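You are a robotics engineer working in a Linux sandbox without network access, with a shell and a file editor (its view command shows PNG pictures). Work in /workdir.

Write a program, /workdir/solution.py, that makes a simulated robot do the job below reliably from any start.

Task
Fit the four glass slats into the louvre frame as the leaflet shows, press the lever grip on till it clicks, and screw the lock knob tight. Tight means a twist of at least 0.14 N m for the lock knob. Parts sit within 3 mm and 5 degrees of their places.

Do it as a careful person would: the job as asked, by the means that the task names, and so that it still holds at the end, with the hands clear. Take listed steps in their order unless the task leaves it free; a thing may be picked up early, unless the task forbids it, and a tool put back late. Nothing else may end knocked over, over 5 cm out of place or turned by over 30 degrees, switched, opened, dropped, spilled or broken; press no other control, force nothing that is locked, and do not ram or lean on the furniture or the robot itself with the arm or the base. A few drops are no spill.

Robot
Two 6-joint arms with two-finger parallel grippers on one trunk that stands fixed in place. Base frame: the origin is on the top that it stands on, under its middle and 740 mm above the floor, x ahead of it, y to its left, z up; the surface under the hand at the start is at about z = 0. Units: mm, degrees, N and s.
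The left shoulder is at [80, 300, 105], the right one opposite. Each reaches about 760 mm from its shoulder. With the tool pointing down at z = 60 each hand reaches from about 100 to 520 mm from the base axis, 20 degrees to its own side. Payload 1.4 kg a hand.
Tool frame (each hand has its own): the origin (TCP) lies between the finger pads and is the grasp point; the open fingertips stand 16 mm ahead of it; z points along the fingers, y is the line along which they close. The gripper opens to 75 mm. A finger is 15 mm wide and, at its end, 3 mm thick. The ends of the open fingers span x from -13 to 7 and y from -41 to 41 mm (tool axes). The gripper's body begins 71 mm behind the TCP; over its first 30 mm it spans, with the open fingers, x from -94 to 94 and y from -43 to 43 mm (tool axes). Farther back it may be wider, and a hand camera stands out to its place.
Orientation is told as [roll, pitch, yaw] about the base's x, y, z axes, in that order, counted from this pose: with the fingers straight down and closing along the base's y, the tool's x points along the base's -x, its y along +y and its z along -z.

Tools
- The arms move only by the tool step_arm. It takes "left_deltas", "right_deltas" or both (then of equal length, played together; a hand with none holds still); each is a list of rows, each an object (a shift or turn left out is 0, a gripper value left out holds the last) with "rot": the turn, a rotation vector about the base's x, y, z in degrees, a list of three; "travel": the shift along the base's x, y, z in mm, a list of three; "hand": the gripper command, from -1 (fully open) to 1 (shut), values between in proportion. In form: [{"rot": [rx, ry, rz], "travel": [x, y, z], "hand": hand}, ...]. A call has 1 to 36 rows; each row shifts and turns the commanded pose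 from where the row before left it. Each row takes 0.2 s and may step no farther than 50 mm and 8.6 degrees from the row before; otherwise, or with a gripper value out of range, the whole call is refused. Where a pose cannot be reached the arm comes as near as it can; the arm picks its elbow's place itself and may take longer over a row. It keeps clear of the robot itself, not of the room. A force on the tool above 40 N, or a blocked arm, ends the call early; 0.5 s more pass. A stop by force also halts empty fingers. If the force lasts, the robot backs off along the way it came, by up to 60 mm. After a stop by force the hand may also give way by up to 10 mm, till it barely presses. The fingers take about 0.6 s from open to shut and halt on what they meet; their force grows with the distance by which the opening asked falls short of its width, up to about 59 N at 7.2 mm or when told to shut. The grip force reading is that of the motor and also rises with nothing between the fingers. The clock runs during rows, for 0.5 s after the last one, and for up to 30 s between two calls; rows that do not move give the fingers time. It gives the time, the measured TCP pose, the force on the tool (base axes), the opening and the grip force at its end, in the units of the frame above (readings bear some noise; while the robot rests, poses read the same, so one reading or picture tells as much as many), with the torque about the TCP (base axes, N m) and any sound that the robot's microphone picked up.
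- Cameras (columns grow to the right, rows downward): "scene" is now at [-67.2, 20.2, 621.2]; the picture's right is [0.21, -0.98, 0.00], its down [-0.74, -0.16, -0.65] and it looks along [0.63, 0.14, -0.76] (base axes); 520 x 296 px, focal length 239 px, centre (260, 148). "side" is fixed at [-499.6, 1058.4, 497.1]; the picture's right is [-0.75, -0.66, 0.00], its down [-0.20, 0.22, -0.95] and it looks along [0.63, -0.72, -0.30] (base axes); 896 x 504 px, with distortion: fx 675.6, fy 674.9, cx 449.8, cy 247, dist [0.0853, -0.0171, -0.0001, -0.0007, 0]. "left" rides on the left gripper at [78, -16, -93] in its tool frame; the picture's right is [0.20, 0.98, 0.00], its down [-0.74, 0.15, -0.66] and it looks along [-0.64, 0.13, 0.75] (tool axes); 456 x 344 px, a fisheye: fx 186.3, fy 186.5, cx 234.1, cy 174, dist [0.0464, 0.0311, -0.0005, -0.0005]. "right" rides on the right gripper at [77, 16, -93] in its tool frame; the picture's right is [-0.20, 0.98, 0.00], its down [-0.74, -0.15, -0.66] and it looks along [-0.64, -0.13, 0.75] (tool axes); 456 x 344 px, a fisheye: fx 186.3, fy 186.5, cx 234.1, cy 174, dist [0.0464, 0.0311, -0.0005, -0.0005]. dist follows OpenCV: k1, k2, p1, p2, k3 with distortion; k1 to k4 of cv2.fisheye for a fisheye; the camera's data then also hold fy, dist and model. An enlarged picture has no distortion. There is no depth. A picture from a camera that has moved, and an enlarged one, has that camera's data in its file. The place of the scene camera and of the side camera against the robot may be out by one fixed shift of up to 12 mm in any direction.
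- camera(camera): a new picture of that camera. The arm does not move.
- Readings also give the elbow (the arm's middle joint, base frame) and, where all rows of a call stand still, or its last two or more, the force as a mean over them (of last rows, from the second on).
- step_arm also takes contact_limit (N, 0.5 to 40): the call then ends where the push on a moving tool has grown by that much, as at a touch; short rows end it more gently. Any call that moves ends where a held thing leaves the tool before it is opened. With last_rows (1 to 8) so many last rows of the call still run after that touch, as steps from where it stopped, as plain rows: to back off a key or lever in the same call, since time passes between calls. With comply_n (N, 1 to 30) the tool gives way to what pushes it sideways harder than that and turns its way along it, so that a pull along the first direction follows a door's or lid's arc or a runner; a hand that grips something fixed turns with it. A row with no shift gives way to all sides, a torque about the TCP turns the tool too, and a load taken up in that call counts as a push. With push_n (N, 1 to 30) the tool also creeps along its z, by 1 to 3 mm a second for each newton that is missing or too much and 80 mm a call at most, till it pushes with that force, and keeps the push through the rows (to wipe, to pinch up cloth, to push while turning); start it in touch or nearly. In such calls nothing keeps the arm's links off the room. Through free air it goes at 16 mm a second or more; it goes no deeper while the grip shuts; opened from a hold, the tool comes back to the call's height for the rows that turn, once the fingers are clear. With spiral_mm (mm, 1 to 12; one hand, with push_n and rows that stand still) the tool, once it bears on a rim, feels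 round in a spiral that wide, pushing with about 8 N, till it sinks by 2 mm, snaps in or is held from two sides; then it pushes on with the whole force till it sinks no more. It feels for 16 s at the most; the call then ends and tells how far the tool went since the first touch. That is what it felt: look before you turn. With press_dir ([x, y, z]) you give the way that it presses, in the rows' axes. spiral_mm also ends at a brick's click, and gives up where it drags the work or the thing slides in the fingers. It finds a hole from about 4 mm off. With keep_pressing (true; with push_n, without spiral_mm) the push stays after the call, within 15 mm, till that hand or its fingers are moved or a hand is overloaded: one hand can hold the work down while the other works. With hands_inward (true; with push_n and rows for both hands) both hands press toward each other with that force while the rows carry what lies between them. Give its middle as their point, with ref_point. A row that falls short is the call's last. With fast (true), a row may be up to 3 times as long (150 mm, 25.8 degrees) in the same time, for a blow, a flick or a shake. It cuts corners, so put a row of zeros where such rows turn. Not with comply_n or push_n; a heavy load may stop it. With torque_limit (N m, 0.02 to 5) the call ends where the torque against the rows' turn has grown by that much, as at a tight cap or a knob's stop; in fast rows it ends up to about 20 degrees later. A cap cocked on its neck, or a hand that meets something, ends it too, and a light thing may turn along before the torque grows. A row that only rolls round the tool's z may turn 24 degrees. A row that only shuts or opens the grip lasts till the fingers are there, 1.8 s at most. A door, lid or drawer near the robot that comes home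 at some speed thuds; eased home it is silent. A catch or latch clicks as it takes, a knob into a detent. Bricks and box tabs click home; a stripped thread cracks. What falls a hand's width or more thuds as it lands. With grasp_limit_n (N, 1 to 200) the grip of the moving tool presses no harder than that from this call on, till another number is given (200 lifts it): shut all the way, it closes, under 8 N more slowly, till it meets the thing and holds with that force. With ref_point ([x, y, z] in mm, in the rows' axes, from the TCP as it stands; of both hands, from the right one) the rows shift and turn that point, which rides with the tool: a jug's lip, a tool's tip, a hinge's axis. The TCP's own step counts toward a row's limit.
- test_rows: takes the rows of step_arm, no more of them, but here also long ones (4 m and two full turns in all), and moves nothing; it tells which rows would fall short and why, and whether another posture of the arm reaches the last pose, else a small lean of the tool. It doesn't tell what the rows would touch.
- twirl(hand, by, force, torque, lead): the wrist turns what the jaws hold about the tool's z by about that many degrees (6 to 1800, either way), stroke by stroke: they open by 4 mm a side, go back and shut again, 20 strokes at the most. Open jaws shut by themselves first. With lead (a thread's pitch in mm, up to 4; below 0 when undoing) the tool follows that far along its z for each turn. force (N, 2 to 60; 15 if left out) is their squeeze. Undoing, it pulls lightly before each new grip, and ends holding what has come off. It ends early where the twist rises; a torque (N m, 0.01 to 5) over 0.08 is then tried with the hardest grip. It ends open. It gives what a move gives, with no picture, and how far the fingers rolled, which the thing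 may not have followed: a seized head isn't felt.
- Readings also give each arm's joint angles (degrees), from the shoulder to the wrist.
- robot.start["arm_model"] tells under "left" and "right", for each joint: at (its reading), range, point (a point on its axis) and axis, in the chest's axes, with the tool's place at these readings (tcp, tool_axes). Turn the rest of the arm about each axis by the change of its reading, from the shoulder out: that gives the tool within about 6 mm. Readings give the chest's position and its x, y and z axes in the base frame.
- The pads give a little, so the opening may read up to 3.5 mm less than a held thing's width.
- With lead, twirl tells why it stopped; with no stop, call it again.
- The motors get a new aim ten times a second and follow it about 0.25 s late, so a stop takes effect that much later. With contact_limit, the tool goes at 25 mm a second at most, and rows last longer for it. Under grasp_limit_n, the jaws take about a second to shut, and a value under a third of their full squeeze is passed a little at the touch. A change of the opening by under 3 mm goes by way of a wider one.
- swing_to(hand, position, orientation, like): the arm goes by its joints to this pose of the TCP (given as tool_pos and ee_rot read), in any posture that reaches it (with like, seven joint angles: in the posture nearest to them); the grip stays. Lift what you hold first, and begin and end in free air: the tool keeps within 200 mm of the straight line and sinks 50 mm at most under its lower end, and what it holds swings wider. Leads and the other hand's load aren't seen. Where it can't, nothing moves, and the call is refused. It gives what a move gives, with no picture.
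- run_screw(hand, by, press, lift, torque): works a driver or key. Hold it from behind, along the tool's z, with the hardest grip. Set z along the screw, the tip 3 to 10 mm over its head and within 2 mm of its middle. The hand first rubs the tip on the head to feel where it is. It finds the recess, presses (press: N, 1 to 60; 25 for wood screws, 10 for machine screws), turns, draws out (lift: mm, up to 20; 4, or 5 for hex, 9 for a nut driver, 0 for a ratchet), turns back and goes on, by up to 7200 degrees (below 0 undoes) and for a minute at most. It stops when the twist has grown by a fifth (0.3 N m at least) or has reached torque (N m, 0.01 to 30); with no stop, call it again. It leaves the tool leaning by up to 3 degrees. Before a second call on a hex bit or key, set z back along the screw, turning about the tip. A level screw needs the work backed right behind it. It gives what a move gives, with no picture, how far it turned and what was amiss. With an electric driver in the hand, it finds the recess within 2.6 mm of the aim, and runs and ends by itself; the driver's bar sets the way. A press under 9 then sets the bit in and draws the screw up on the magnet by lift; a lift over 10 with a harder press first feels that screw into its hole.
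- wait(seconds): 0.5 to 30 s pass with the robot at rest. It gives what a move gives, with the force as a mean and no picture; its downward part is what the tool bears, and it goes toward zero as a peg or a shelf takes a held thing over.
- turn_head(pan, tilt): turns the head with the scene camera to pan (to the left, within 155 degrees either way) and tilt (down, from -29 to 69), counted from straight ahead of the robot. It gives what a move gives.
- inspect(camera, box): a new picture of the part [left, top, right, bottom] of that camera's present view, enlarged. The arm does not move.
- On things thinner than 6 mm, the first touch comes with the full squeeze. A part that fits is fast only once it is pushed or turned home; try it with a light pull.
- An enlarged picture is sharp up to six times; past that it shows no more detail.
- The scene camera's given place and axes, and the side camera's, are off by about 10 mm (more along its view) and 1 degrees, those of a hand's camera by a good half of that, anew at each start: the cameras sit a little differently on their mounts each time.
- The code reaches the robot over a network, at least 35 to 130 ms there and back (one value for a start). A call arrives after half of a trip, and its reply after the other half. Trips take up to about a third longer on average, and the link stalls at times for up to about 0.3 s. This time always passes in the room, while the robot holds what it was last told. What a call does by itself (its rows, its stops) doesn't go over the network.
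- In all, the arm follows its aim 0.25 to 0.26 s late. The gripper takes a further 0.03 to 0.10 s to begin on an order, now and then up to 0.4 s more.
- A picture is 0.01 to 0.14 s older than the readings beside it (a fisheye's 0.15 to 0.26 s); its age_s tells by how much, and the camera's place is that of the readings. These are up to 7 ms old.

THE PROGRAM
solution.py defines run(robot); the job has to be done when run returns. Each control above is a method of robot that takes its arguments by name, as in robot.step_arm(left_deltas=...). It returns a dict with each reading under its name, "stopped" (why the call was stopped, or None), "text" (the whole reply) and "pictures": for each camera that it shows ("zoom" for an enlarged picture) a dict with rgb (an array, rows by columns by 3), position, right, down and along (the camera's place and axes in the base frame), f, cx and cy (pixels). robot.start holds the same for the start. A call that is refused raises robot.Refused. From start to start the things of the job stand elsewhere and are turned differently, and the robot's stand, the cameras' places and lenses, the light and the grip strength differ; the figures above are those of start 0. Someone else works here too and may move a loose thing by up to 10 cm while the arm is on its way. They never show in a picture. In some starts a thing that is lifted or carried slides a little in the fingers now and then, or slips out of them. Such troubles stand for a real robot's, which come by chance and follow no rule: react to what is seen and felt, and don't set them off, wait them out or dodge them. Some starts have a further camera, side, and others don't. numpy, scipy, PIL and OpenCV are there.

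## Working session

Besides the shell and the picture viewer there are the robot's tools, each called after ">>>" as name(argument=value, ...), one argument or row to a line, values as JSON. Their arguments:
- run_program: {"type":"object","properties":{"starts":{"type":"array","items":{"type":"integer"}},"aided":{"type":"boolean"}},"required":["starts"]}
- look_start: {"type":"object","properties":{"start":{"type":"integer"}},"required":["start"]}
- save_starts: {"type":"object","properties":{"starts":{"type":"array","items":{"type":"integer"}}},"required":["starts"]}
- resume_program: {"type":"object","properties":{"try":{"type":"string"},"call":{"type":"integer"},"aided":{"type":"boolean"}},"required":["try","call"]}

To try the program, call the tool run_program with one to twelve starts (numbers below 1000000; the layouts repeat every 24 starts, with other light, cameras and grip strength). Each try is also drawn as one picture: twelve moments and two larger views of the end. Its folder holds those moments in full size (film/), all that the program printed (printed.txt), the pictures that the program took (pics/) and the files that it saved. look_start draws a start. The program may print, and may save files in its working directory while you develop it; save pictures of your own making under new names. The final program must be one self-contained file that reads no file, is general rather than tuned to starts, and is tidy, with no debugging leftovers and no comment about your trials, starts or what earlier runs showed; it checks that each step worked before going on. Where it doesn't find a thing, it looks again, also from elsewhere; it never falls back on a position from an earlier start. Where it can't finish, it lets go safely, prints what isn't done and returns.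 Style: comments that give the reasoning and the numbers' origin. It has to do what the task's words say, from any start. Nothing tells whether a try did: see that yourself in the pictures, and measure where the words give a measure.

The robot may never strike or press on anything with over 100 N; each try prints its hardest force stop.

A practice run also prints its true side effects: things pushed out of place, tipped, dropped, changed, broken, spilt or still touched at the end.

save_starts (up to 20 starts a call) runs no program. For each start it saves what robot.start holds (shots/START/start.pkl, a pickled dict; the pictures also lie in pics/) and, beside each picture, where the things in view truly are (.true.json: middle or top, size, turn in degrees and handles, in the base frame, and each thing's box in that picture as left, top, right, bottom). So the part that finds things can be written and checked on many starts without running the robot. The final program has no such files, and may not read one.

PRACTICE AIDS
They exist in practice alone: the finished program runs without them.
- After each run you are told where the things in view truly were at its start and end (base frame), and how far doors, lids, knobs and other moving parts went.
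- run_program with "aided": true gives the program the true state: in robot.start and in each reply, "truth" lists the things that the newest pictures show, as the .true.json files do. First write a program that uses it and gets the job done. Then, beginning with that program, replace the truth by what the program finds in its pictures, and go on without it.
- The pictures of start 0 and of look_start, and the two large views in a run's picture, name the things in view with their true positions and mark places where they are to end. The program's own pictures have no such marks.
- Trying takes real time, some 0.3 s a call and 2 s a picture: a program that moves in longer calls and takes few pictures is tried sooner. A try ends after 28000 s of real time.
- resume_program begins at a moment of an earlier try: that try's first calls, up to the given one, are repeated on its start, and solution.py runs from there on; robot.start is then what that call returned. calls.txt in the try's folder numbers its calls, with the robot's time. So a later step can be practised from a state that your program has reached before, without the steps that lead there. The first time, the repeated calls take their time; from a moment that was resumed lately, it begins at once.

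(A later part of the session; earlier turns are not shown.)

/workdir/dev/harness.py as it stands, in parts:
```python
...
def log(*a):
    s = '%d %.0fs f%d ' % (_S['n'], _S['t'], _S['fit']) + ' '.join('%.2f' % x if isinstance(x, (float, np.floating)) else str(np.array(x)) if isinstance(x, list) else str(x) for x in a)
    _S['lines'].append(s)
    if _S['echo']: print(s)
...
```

>>> run_program(
  starts=[48,52,53,55,58,59,61,64,67,69,80,57],
  aided=true,
)

```text
start 48: the program ran to its end; ended at 1703 s after 789 calls; force stops 0; side effects: none; picture: runs/023_start48/film.png
truly, at the start (base frame, mm): glass slat middle [365.0, -60.0, 62.0], turned -90.0 degrees; glass slat middle [365.0, -103.0, 62.0], turned -90.0 degrees; glass slat middle [365.0, -146.0, 62.0], turned -90.0 degrees; glass slat middle [365.0, -189.0, 62.0], turned -90.0 degrees; lever grip middle [250.0, 520.0, 10.0], turned 179.0 degrees; lock knob middle [318.0, 512.0, 13.0], turned -46.0 degrees; louvre frame middle [365.0, 190.0, 68.0], turned -90.0 degrees; louvre work board middle [385.0, 140.0, 17.0], turned -90.0 degrees; louvre leaflet middle [679.0, 128.0, 133.0], turned -92.0 degrees; stove work board middle [425.0, -240.0, -239.0], turned 0.0 degrees; canoe work board middle [425.0, 140.0, -189.0], turned 0.0 degrees
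truly, at the end (base frame, mm): glass slat middle [364.0, 323.0, 72.0], turned -90.0 degrees; glass slat middle [364.0, 235.0, 72.0], turned -90.0 degrees; glass slat middle [364.0, 146.0, 72.0], turned -90.0 degrees; glass slat middle [364.0, 56.0, 72.0], turned -90.0 degrees; lever grip middle [250.0, 520.0, 10.0], turned 179.0 degrees; lock knob middle [318.0, 512.0, 13.0], turned -47.0 degrees; louvre frame middle [365.0, 190.0, 68.0], turned -90.0 degrees
Trouble: the fingers don't get round the lever grip
Trouble: the fingers don't get round the lever grip
Trouble: the fingers don't get round the lever grip
Trouble: the fingers don't get round the lever grip
Trouble: the fingers don't get round the lever grip
Not done: the lever grip, the lock knob

start 52: the program ran to its end; ended at 862 s after 343 calls; force stops 0; side effects: none; picture: runs/023_start52/film.png
truly, at the start (base frame, mm): glass slat middle [315.0, 40.0, 62.0], turned -90.0 degrees; glass slat middle [315.0, -3.0, 62.0], turned -90.0 degrees; glass slat middle [315.0, -46.0, 62.0], turned -90.0 degrees; glass slat middle [315.0, -89.0, 62.0], turned -90.0 degrees; lever grip middle [195.0, 564.0, 32.0], turned 35.0 degrees; lock knob middle [338.0, 521.0, 21.0], turned -21.0 degrees; louvre frame middle [315.0, 290.0, 68.0], turned -90.0 degrees; louvre work board middle [335.0, 240.0, 17.0], turned -90.0 degrees; louvre leaflet middle [625.0, 259.0, 133.0], turned -89.0 degrees
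truly, at the end (base frame, mm): glass slat middle [313.0, 423.0, 72.0], turned -90.0 degrees; glass slat middle [313.0, 334.0, 72.0], turned -90.0 degrees; glass slat middle [313.0, 245.0, 72.0], turned -90.0 degrees; glass slat middle [313.0, 157.0, 72.0], turned -90.0 degrees; lever grip middle [214.0, 290.0, 120.0], turned -13.0 degrees; lock knob middle [202.0, 201.0, 94.0], turned -142.0 degrees; louvre frame middle [315.0, 290.0, 68.0], turned -90.0 degrees; louvre work board middle [335.0, 240.0, 17.0], turned -90.0 degrees
The louvre is assembled.

start 53: the program ran to its end; ended at 918 s after 369 calls; force stops 0; side effects: none; picture: runs/023_start53/film.png
truly, at the start (base frame, mm): glass slat middle [365.0, -160.0, 62.0], turned -90.0 degrees; glass slat middle [365.0, -203.0, 62.0], turned -90.0 degrees; glass slat middle [365.0, -246.0, 62.0], turned -90.0 degrees; glass slat middle [365.0, -292.0, 62.0], turned -90.0 degrees; lever grip middle [338.0, 415.0, 20.0], turned 159.0 degrees; lock knob middle [277.0, 427.0, 9.0], turned 122.0 degrees; louvre work board middle [385.0, 40.0, 17.0], turned -90.0 degrees; louvre frame middle [365.0, 90.0, 68.0], turned -90.0 degrees; louvre leaflet middle [675.0, 64.0, 133.0], turned -91.0 degrees
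truly, at the end (base frame, mm): glass slat middle [365.0, 223.0, 72.0], turned -90.0 degrees; glass slat middle [364.0, 134.0, 72.0], turned -90.0 degrees; glass slat middle [365.0, 46.0, 72.0], turned -90.0 degrees; glass slat middle [366.0, -43.0, 72.0], turned -90.0 degrees; lever grip middle [263.0, 90.0, 120.0], turned 170.0 degrees; lock knob middle [252.0, 1.0, 94.0], turned -18.0 degrees; louvre frame middle [364.0, 90.0, 68.0], turned -90.0 degrees
The louvre is assembled.

start 55: the program ran to its end; ended at 475 s after 180 calls; force stops 0; side effects: none; picture: runs/023_start55/film.png
truly, at the start (base frame, mm): glass slat middle [315.0, -60.0, 62.0], turned -90.0 degrees; glass slat middle [315.0, -103.0, 62.0], turned -90.0 degrees; glass slat middle [315.0, -146.0, 62.0], turned -90.0 degrees; glass slat middle [315.0, -189.0, 62.0], turned -90.0 degrees; lever grip middle [398.0, 520.0, 10.0], turned -178.0 degrees; lock knob middle [424.0, 443.0, 21.0], turned -136.0 degrees; louvre frame middle [315.0, 190.0, 68.0], turned -90.0 degrees; louvre work board middle [335.0, 140.0, 17.0], turned -90.0 degrees; louvre leaflet middle [632.0, 114.0, 133.0], turned -90.0 degrees
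truly, at the end (base frame, mm): glass slat middle [313.0, 324.0, 72.0], turned -90.0 degrees; glass slat middle [314.0, 235.0, 72.0], turned -90.0 degrees; glass slat middle [314.0, 146.0, 72.0], turned -90.0 degrees; glass slat middle [313.0, 56.0, 72.0], turned -90.0 degrees; lever grip middle [398.0, 520.0, 10.0], turned -179.0 degrees; lock knob middle [424.0, 443.0, 21.0], turned -136.0 degrees; louvre frame middle [315.0, 190.0, 68.0], turned -90.0 degrees; louvre work board middle [335.0, 140.0, 17.0], turned -90.0 degrees
Trouble: no hand gets at the lever grip
Trouble: no hand gets at the lever grip
Trouble: no hand gets at the lever grip
Trouble: no hand gets at the lever grip
Trouble: no hand gets at the lever grip
Not done: the lever grip, the lock knob

start 58: the program ran to its end; ended at 862 s after 344 calls; force stops 0; side effects: none; picture: runs/023_start58/film.png
truly, at the start (base frame, mm): glass slat middle [365.0, 40.0, 62.0], turned -90.0 degrees; glass slat middle [365.0, -3.0, 62.0], turned -90.0 degrees; glass slat middle [365.0, -46.0, 62.0], turned -90.0 degrees; glass slat middle [365.0, -89.0, 62.0], turned -90.0 degrees; lever grip middle [276.0, 622.0, 20.0], turned -42.0 degrees; lock knob middle [363.0, 635.0, 9.0], turned 121.0 degrees; louvre frame middle [365.0, 290.0, 68.0], turned -90.0 degrees; louvre work board middle [385.0, 240.0, 17.0], turned -90.0 degrees; louvre leaflet middle [677.0, 210.0, 133.0], turned -92.0 degrees
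truly, at the end (base frame, mm): glass slat middle [366.0, 423.0, 72.0], turned -90.0 degrees; glass slat middle [364.0, 335.0, 72.0], turned -90.0 degrees; glass slat middle [364.0, 246.0, 72.0], turned -90.0 degrees; glass slat middle [364.0, 157.0, 72.0], turned -90.0 degrees; lever grip middle [264.0, 290.0, 120.0], turned -150.0 degrees; lock knob middle [252.0, 201.0, 94.0], turned 121.0 degrees; louvre frame middle [365.0, 290.0, 68.0], turned -90.0 degrees; louvre work board middle [385.0, 240.0, 17.0], turned -90.0 degrees
The louvre is assembled.

start 59: the program ran to its end; ended at 468 s after 169 calls; force stops 0; side effects: none; picture: runs/023_start59/film.png
truly, at the start (base frame, mm): glass slat middle [315.0, -160.0, 62.0], turned -90.0 degrees; glass slat middle [315.0, -203.0, 62.0], turned -90.0 degrees; glass slat middle [314.0, -246.0, 62.0], turned -90.0 degrees; glass slat middle [315.0, -289.0, 62.0], turned -90.0 degrees; lever grip middle [405.0, 418.0, 20.0], turned -179.0 degrees; lock knob middle [195.0, 355.0, 21.0], turned -49.0 degrees; louvre frame middle [315.0, 90.0, 68.0], turned -90.0 degrees; louvre work board middle [335.0, 40.0, 17.0], turned -90.0 degrees; louvre leaflet middle [615.0, 40.0, 133.0], turned -90.0 degrees
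truly, at the end (base frame, mm): glass slat middle [315.0, 224.0, 72.0], turned -90.0 degrees; glass slat middle [292.0, -236.0, 61.0], turned -90.0 degrees; glass slat middle [314.0, -249.0, 62.0], turned -90.0 degrees; glass slat middle [315.0, -289.0, 62.0], turned -90.0 degrees; lever grip middle [405.0, 418.0, 20.0], turned -179.0 degrees; lock knob middle [195.0, 355.0, 21.0], turned -49.0 degrees; louvre frame middle [315.0, 90.0, 68.0], turned -90.0 degrees
Trouble: the right hand stays 11 mm off its goal
While recovering: the right hand stays 14 mm off its goal
While recovering: the right hand stays 14 mm off its goal
Trouble: the right hand stays 16 mm off its goal
While recovering: the right hand stays 20 mm off its goal
While recovering: the right hand stays 21 mm off its goal
Trouble: the right hand stays 17 mm off its goal
While recovering: the right hand stays 20 mm off its goal
While recovering: the right hand stays 20 mm off its goal
Trouble: the right hand stays 17 mm off its goal
While recovering: the right hand stays 20 mm off its goal
While recovering: the right hand stays 20 mm off its goal
Trouble: the right hand stays 18 mm off its goal
While recovering: the right hand stays 21 mm off its goal
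While recovering: the right hand stays 21 mm off its goal
Not done: slat 2, slat 3, slat 4, the lever grip, the lock knob

start 61: the program ran to its end; ended at 956 s after 400 calls; force stops 0; side effects: none; picture: runs/023_start61/film.png
truly, at the start (base frame, mm): glass slat middle [365.0, -110.0, 62.0], turned -90.0 degrees; glass slat middle [365.0, -153.0, 62.0], turned -90.0 degrees; glass slat middle [365.0, -196.0, 62.0], turned -90.0 degrees; glass slat middle [365.0, -239.0, 62.0], turned -90.0 degrees; lever grip middle [375.0, 431.0, 32.0], turned 16.0 degrees; lock knob middle [427.0, 468.0, 9.0], turned 74.0 degrees; stove work board middle [425.0, -290.0, -239.0], turned 0.0 degrees; louvre frame middle [365.0, 140.0, 68.0], turned -90.0 degrees; louvre work board middle [385.0, 90.0, 17.0], turned -90.0 degrees
truly, at the end (base frame, mm): glass slat middle [365.0, 273.0, 72.0], turned -90.0 degrees; glass slat middle [365.0, 184.0, 72.0], turned -90.0 degrees; glass slat middle [364.0, 95.0, 72.0], turned -90.0 degrees; glass slat middle [367.0, 7.0, 72.0], turned -90.0 degrees; lever grip middle [264.0, 140.0, 120.0], turned -44.0 degrees; lock knob middle [252.0, 51.0, 94.0], turned -76.0 degrees; louvre frame middle [365.0, 140.0, 68.0], turned -90.0 degrees
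Trouble: the left arm stopped in row 5 (left hand): the held thing left the tool; the commanded pose is now the measured one
Trouble: the left arm stopped in row 5 (left hand): the held thing left the tool; the commanded pose is now the measured one
The louvre is assembled.

start 64: the program ran to its end; ended at 474 s after 190 calls; force stops 0; side effects: none; picture: runs/023_start64/film.png
truly, at the start (base frame, mm): glass slat middle [365.0, -60.0, 62.0], turned -90.0 degrees; glass slat middle [365.0, -103.0, 62.0], turned -90.0 degrees; glass slat middle [365.0, -146.0, 62.0], turned -90.0 degrees; glass slat middle [365.0, -189.0, 62.0], turned -90.0 degrees; lever grip middle [311.0, 522.0, 10.0], turned 2.0 degrees; lock knob middle [418.0, 544.0, 9.0], turned -7.0 degrees; louvre frame middle [365.0, 190.0, 68.0], turned -90.0 degrees; louvre work board middle [385.0, 140.0, 17.0], turned -90.0 degrees
truly, at the end (base frame, mm): glass slat middle [365.0, 324.0, 72.0], turned -90.0 degrees; glass slat middle [363.0, 235.0, 72.0], turned -90.0 degrees; glass slat middle [364.0, 146.0, 72.0], turned -90.0 degrees; glass slat middle [363.0, 56.0, 72.0], turned -90.0 degrees; lever grip middle [311.0, 522.0, 10.0], turned 1.0 degrees; lock knob middle [418.0, 544.0, 9.0], turned -7.0 degrees; louvre frame middle [365.0, 190.0, 68.0], turned -90.0 degrees
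Trouble: no hand gets at the lever grip
Trouble: no hand gets at the lever grip
Trouble: no hand gets at the lever grip
Trouble: no hand gets at the lever grip
Trouble: no hand gets at the lever grip
Not done: the lever grip, the lock knob

start 67: the program ran to its end; ended at 1292 s after 681 calls; force stops 0; side effects: none; picture: runs/023_start67/film.png
truly, at the start (base frame, mm): glass slat middle [365.0, -110.0, 62.0], turned -90.0 degrees; glass slat middle [365.0, -153.0, 62.0], turned -90.0 degrees; glass slat middle [365.0, -196.0, 62.0], turned -90.0 degrees; glass slat middle [365.0, -239.0, 62.0], turned -90.0 degrees; lever grip middle [268.0, 362.0, 32.0], turned 103.0 degrees; lock knob middle [243.0, 439.0, 21.0], turned -162.0 degrees; louvre frame middle [365.0, 140.0, 68.0], turned -90.0 degrees; louvre work board middle [385.0, 90.0, 17.0], turned -90.0 degrees; louvre leaflet middle [673.0, 89.0, 133.0], turned -89.0 degrees
truly, at the end (base frame, mm): glass slat middle [363.0, 274.0, 72.0], turned -90.0 degrees; glass slat middle [366.0, 184.0, 72.0], turned -90.0 degrees; glass slat middle [364.0, 95.0, 72.0], turned -90.0 degrees; glass slat middle [364.0, 6.0, 72.0], turned -90.0 degrees; lever grip middle [268.0, 362.0, 32.0], turned 103.0 degrees; lock knob middle [243.0, 439.0, 21.0], turned -162.0 degrees; louvre frame middle [365.0, 140.0, 68.0], turned -90.0 degrees
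Trouble: the fingers don't get round the lever grip
Trouble: the fingers don't get round the lever grip
Trouble: the fingers don't get round the lever grip
Trouble: the fingers don't get round the lever grip
Trouble: the fingers don't get round the lever grip
Not done: the lever grip, the lock knob

start 69: the program ran to its end; ended at 1319 s after 729 calls; force stops 0; side effects: none; picture: runs/023_start69/film.png
truly, at the start (base frame, mm): glass slat middle [365.0, -60.0, 62.0], turned -90.0 degrees; glass slat middle [365.0, -103.0, 62.0], turned -90.0 degrees; glass slat middle [365.0, -146.0, 62.0], turned -90.0 degrees; glass slat middle [365.0, -189.0, 62.0], turned -90.0 degrees; lever grip middle [259.0, 412.0, 32.0], turned -108.0 degrees; lock knob middle [388.0, 523.0, 9.0], turned -123.0 degrees; louvre frame middle [365.0, 190.0, 68.0], turned -90.0 degrees; louvre work board middle [385.0, 140.0, 17.0], turned -90.0 degrees
truly, at the end (base frame, mm): glass slat middle [364.0, 323.0, 72.0], turned -90.0 degrees; glass slat middle [364.0, 235.0, 72.0], turned -90.0 degrees; glass slat middle [364.0, 146.0, 72.0], turned -90.0 degrees; glass slat middle [364.0, 57.0, 72.0], turned -90.0 degrees; lever grip middle [259.0, 412.0, 32.0], turned -108.0 degrees; lock knob middle [388.0, 523.0, 9.0], turned -123.0 degrees; louvre frame middle [365.0, 190.0, 68.0], turned -90.0 degrees; louvre work board middle [385.0, 140.0, 17.0], turned -90.0 degrees
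Trouble: the fingers don't get round the lever grip
Trouble: the fingers don't get round the lever grip
Trouble: the fingers don't get round the lever grip
Trouble: the fingers don't get round the lever grip
Trouble: the fingers don't get round the lever grip
Not done: the lever grip, the lock knob

start 80: the simulator could not run this start; take another

start 57: the program ran to its end; ended at 895 s after 348 calls; force stops 0; side effects: none; picture: runs/023_start57/film.png
truly, at the start (base frame, mm): glass slat middle [315.0, -10.0, 62.0], turned -90.0 degrees; glass slat middle [315.0, -53.0, 62.0], turned -90.0 degrees; glass slat middle [315.0, -96.0, 62.0], turned -90.0 degrees; glass slat middle [315.0, -139.0, 62.0], turned -90.0 degrees; lever grip middle [401.0, 575.0, 20.0], turned -35.0 degrees; lock knob middle [245.0, 525.0, 21.0], turned -103.0 degrees; louvre frame middle [315.0, 240.0, 68.0], turned -90.0 degrees; louvre work board middle [335.0, 190.0, 17.0], turned -90.0 degrees; louvre leaflet middle [626.0, 157.0, 133.0], turned -90.0 degrees
truly, at the end (base frame, mm): glass slat middle [316.0, 374.0, 72.0], turned -90.0 degrees; glass slat middle [315.0, 285.0, 72.0], turned -90.0 degrees; glass slat middle [313.0, 195.0, 72.0], turned -90.0 degrees; glass slat middle [315.0, 107.0, 72.0], turned -90.0 degrees; lever grip middle [214.0, 240.0, 120.0], turned -79.0 degrees; lock knob middle [202.0, 151.0, 94.0], turned 149.0 degrees; louvre frame middle [315.0, 240.0, 68.0], turned -90.0 degrees; louvre work board middle [335.0, 190.0, 17.0], turned -90.0 degrees
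The louvre is assembled.
```

```bash
cd /workdir; cat > dev/sum <<'E'
#!/bin/bash
for d in /workdir/runs/$1_*; do echo "== ${d##*_}: $(grep -v '^Trouble\|^While' $d/printed.txt | tail -1 | cut -c1-100)"; grep -h 'TROUBLE\|heard: [^s]\|Error' $d/log.txt | cut -c1-${3:-130} | head -${2:-8}; done
E
chmod +x dev/sum; dev/sum 023
```

```text
== start48: Not done: the lever grip, the lock knob
300 716s f134 TROUBLE the fingers don't get round the lever grip
419 953s f182 TROUBLE the fingers don't get round the lever grip
540 1201s f230 TROUBLE the fingers don't get round the lever grip
662 1442s f278 TROUBLE the fingers don't get round the lever grip
785 1691s f326 TROUBLE the fingers don't get round the lever grip
== start52: The louvre is assembled.
== start53: The louvre is assembled.
== start55: Not done: the lever grip, the lock knob
164 430s f91 TROUBLE no hand gets at the lever grip
167 438s f91 TROUBLE no hand gets at the lever grip
170 446s f91 TROUBLE no hand gets at the lever grip
173 453s f91 TROUBLE no hand gets at the lever grip
176 460s f91 TROUBLE no hand gets at the lever grip
== start57: The louvre is assembled.
== start58: The louvre is assembled.
== start59: Not done: slat 2, slat 3, slat 4, the lever grip, the lock knob
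84 208s f67 TROUBLE the right hand stays 11 mm off its goal
90 230s f67 TROUBLE recovering the right hand stays 14 mm off its goal
95 244s f67 TROUBLE recovering the right hand stays 14 mm off its goal
101 258s f67 TROUBLE the right hand stays 16 mm off its goal
107 280s f67 TROUBLE recovering the right hand stays 20 mm off its goal
112 294s f67 TROUBLE recovering the right hand stays 21 mm off its goal
118 310s f67 TROUBLE the right hand stays 17 mm off its goal
124 332s f67 TROUBLE recovering the right hand stays 20 mm off its goal
== start61: The louvre is assembled.
331 820s f140 TROUBLE the left arm stopped in row 5 (left hand): the held thing left the tool; the commanded pose is now the measu
356 866s f144 TROUBLE the left arm stopped in row 5 (left hand): the held thing left the tool; the commanded pose is now the measu
== start64: Not done: the lever grip, the lock knob
174 429s f104 TROUBLE no hand gets at the lever grip
177 437s f104 TROUBLE no hand gets at the lever grip
180 444s f104 TROUBLE no hand gets at the lever grip
183 452s f104 TROUBLE no hand gets at the lever grip
186 459s f104 TROUBLE no hand gets at the lever grip
== start67: Not done: the lever grip, the lock knob
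246 555s f118 TROUBLE the fingers don't get round the lever grip
353 736s f160 TROUBLE the fingers don't get round the lever grip
459 913s f202 TROUBLE the fingers don't get round the lever grip
568 1095s f244 TROUBLE the fingers don't get round the lever grip
677 1282s f286 TROUBLE the fingers don't get round the lever grip
== start69: Not done: the lever grip, the lock knob
262 561s f138 TROUBLE the fingers don't get round the lever grip
374 742s f192 TROUBLE the fingers don't get round the lever grip
488 923s f246 TROUBLE the fingers don't get round the lever grip
606 1116s f300 TROUBLE the fingers don't get round the lever grip
725 1309s f354 TROUBLE the fingers don't get round the lever grip
```

```bash
cd /workdir && wc -l src/*.py && cat src/82_fetching.py
```

```text
  177 src/10_geometry.py
  103 src/20_shapes.py
  255 src/30_vision.py
   64 src/40_chain.py
  285 src/50_arm.py
   93 src/60_bench.py
  190 src/70_slats.py
  132 src/80_finding.py
  188 src/82_fetching.py
  145 src/84_fastening.py
   81 src/90_run.py
 1713 total
# ---------------------------------------------------------------- fetching grip and knob

PINCH = shift(Z * 10)  # where a part's axis crosses the pads, in tool axes: 6 mm from their tips
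HOVER = 45  # a hand this far over its grasp clears either part
# How the tool may lean against the part's axis at the post. The arm doesn't get high enough for the
# grip without some lean; the knob is turned about the tool's own axis.
WORKING_LEANS = {GRIP: (20, 30, 10), KNOB: (0,)}
GRASP_HEIGHT = 3  # the middle of the knob's lobes, and near the grip's centre of gravity


def opening_for(part):
    return 2 * part.radius + 16


def grasps_round(lean, height=GRASP_HEIGHT):
    """Tool poses in a part's axes, from all headings."""
    return np.array([tool_pose(Z * height, lean, yaw) @ inv(PINCH) for yaw in range(0, 360, 10)])


def easiest(arm, part, poses, rise, obstacles):
    """The index of the tool pose that leaves most room, there and that much higher; None if none does."""
    poses = np.array([poses, raised(np.array(poses), rise)])
    q = arm.joints_for(poses).reshape(2, -1, 6)
    spare = arm.chain.margin(q, REACH_MARGIN).min(0)
    usable = np.flatnonzero((spare > 0) & (abs(poses[0, :, 2, 1]) < 0.2))  # the fingers close about level
    if not len(usable):
        return None
    hull = arm.hull(opening_for(part))
    floor = ("board", "table") if floor_under(apply(poses[0, 0], PINCH[:3, 3])) else ("table",)
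    upright = [solid for solid in obstacles if solid.material not in floor]
    room = np.minimum(clearance(hull, poses[:, usable], upright) - 4,  # only the fingers may come near the floor
                      clearance(hull[hull[:, 2] < -20], poses[:, usable], obstacles) - 8).reshape(2, -1).min(0)
    strain = abs(q[0, usable, 4] - 90) / 10 + abs(q[0, usable, 5]) / 20
    ease_ = np.where(room > 0, np.minimum(room, 12) + np.minimum(spare[usable], 8) - strain, -np.inf)
    return usable[ease_.argmax()] if room.max() > 0 else None


def plan_grasp(bench, arm, part, T, lean, height=GRASP_HEIGHT, rise=HOVER):
    grasps = grasps_round(lean, height)
    posts = FRAME[-4:]  # a part's own post is inside it
    index = easiest(arm, part, T @ grasps, rise, [s for s in bench.obstacles(part) if s not in posts])
    return None if index is None else grasps[index]


def plan_post(bench, arm, part, lean):
    """The grasp from the best heading at the post."""
    return plan_grasp(bench, arm, part, part.seat, lean, rise=part.post_length + 12)


def plan_rest(bench, arm, part, grasp, tilt):
    """A free place on the table to set the part down at that tilt, for a better grasp; or None."""
    shoulder = apply(arm.base, arm.chain.points[0])[:2]
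    # Beside the board, the frame stays in the camera's view. The arm is at its best 280 mm out.
    spots = [np.array([x, BOARD_Y[1] + gap]) for x in range(-130, 111, 30) for gap in (50, 90)]
    spots = [s for s in spots if all(norm(s - T[:2, 3]) > 80 for p, T in bench.loose.items() if p is not part)]
    spots.sort(key=lambda s: abs(norm(s - shoulder) - 280) + s[1])
    for spot in spots[:5]:
        R = rot(Y * tilt)
        rests = np.array([pose(rot(Z * yaw) @ R, [*spot, part.height(R)]) for yaw in range(0, 360, 10)])
        if tilt > 20:  # it has to be turned further, so the next grasp should gain 30 degrees
            rests = rests[arm.spare(raised(rests @ grasps_round(tilt - 30)[0], HOVER)) > 0]
        index = easiest(arm, part, rests @ grasp, HOVER, bench.obstacles(part)) if len(rests) else None
        if index is not None:
            return rests[index]


def plan_part(bench, part):
    """The arm, the grasp, and the pose to set the part down in; that is None if it can go to its post."""
    T = bench.loose[part]
    for arm, lean in itertools.product(bench.arms, WORKING_LEANS[part]):
        grasp = plan_grasp(bench, arm, part, T, lean)
        if grasp is not None and plan_post(bench, arm, part, lean) is not None:
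            return arm, grasp, None
    # It lies, or stands in a tight place. Held near its top, it can be set down with more lean.
    height = max(part.half - 9, GRASP_HEIGHT)
    for arm, lean in itertools.product(bench.arms, sorted(range(-40, 181, 5), key=abs)):
        grasp = plan_grasp(bench, arm, part, T, lean, height)
        if grasp is None:
            continue
        # Let go at up to 12 degrees, a part rights itself: the grip topples only at 25, the knob at 35.
        for tilt in sorted(part.tilts + (6, 12)):
            rest = plan_rest(bench, arm, part, grasp, tilt)
            if rest is not None:
                return arm, grasp, rest
    raise Trouble(f"no hand gets at the {part.name}")


def see_near(bench, arm, part, guess, covers):
    """The pose of a part that is about at the guess, or None. covers: ever wider priors, in tool axes."""
    view, scenery = arm.close_up(guess[:3, 3], 34), bench.scenery(arm, part)
    best, found = 0.62, None
    for cover in covers:
        fit = Fit([view], part.looks, guess, in_own_axes(inv(arm.tool) @ guess, cover), scenery, 3)
        log("near", part.name, fit.T[:3, 3], step_between(guess, fit.T), fit.support, fit.count, np.sqrt(np.diag(fit.doubt)), true_of(part.name))  # DBG
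        if fit.support > best and fit.count > 20:
            best, found = fit.support + 0.04, fit.T  # a later, wilder try has to be clearly better
        if best > 0.88:
            break
    # Its spin about its own axis does not show, so it keeps that of the guess.
    return None if found is None else pose(rot(least_turn(guess[:3, 2], found[:3, 2])) @ guess[:3, :3], found[:3, 3])


def see_held_part(bench, arm, part):
    """Look at the frame and at the part in the fingers, and note how it is held."""
    if abs(arm.width - 2 * part.radius) > 4:
        raise Trouble(f"the fingers do not hold the {part.name} by its sides")
    bench.look(arm)
    T = see_near(bench, arm, part, arm.tool @ arm.held,
                 [spread((slide, 0.4, slide), (1, swing, 1)) for slide, swing in ((1, 2), (4, 8), (7, 20))])
    if T is None:
        raise Trouble(f"the {part.name} is not seen in the fingers")
    arm.held = inv(arm.tool) @ T


def reach_for(bench, part):
    """Bring the open fingers round the part, following it if it has moved. Gives the plan."""
    for _ in range(6):
        if part not in bench.loose:
            survey(bench, part)
        planned, (arm, grasp, rest) = bench.loose[part], plan_part(bench, part)
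        log("plan", part.name, arm.side, angle(-grasp[:3, 2], Z), arm.joints_for(planned @ grasp)[0], None if rest is None else (rest[:3, 3], angle(rest[:3, 2], Z)))  # DBG
        bench.ready(arm)
        arm.open(opening_for(part))
        arm.travel(raised(planned @ grasp, HOVER), bench.obstacles())
        arm.settle(raised(planned @ grasp, HOVER), within=2)
        for height in (HOVER, 0, 0, 0):
            if not look_for(bench, arm, part, bench.look(arm)):
                break
            T = bench.loose[part]
            if norm(T[:3, 3] - planned[:3, 3]) > 9 or angle(T[:3, 2], planned[:3, 2]) > 12:
                break
            if height == 0 and norm((T @ grasp)[:3, 3] - arm.tool[:3, 3]) < 1.5:
                return arm, grasp, rest
            if height:
                arm.creep(raised(T @ grasp, HOVER - 10), pace=4, dwell=2)
            arm.settle(T @ grasp, within=1)
        arm.rise(HOVER - height)
    raise Trouble(f"the fingers don't get round the {part.name}")


def set_down(bench, arm, part, rest):
    arm.travel(raised(rest, HOVER) @ inv(arm.held), bench.obstacles())
    arm.settle(raised(rest, 12) @ inv(arm.held), within=1.5)
    with contextlib.suppress(Trouble):  # it can be set down unseen too
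        see_held_part(bench, arm, part)
    arm.creep(raised(rest, -1) @ inv(arm.held))
    release(arm, opening_for(part), 30)
    bench.loose[part] = rest
    look_for(bench, arm, part, bench.look(arm))


def fetch(bench, part):
    """Get the part into a grasp in which it can go on its post; gives the arm."""
    for _ in range(5):
        arm, grasp, rest = reach_for(bench, part)
        arm.shut()
        log("width", arm.width, arm.reply[arm.side + "_grip_force"])  # DBG
        bench.source = bench.loose.pop(part)
        middle = apply(inv(arm.tool), bench.source[:3, 3])
        arm.hold(part.body, pose(grasp[:3, :3].T, middle * [1, 0, 1]))  # the pads square it and centre it
        arm.rise(HOVER)
        see_held_part(bench, arm, part)
        if rest is None:
            return arm
        set_down(bench, arm, part, rest)
    raise Trouble(f"the {part.name} can't be stood upright")


def line_up(bench, arm, part):
    """Hold the part 4 mm over its post. Gives its seat as turned to suit the arm."""
    lean = angle(arm.held[:3, 2], -Z)
    grasp = plan_post(bench, arm, part, min(WORKING_LEANS[part], key=lambda planned: abs(planned - lean)))
    if grasp is None:
        raise Trouble(f"the hand does not get the {part.name} to its post in this grasp")
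    spin = rotvec((grasp @ arm.held)[:3, :3])
    seat = part.seat @ turn(Z * np.copysign(norm(spin), spin[2]))
    arm.travel(raised(seat, part.post_length + 14) @ inv(arm.held), bench.obstacles())
    for height in (10, 4, 4, 4, 4):
        above = raised(seat, part.post_length + height)
        arm.settle(above @ inv(arm.held), within=0.6 if height == 4 else 3)
        see_held_part(bench, arm, part)
        off = apply(inv(above) @ arm.tool @ arm.held, -Z * part.half)
        log("off", off[:2], step_between(above, arm.tool @ arm.held))  # DBG
        if height == 4 and norm(off[:2]) < 0.8:
            break
    return seat
```

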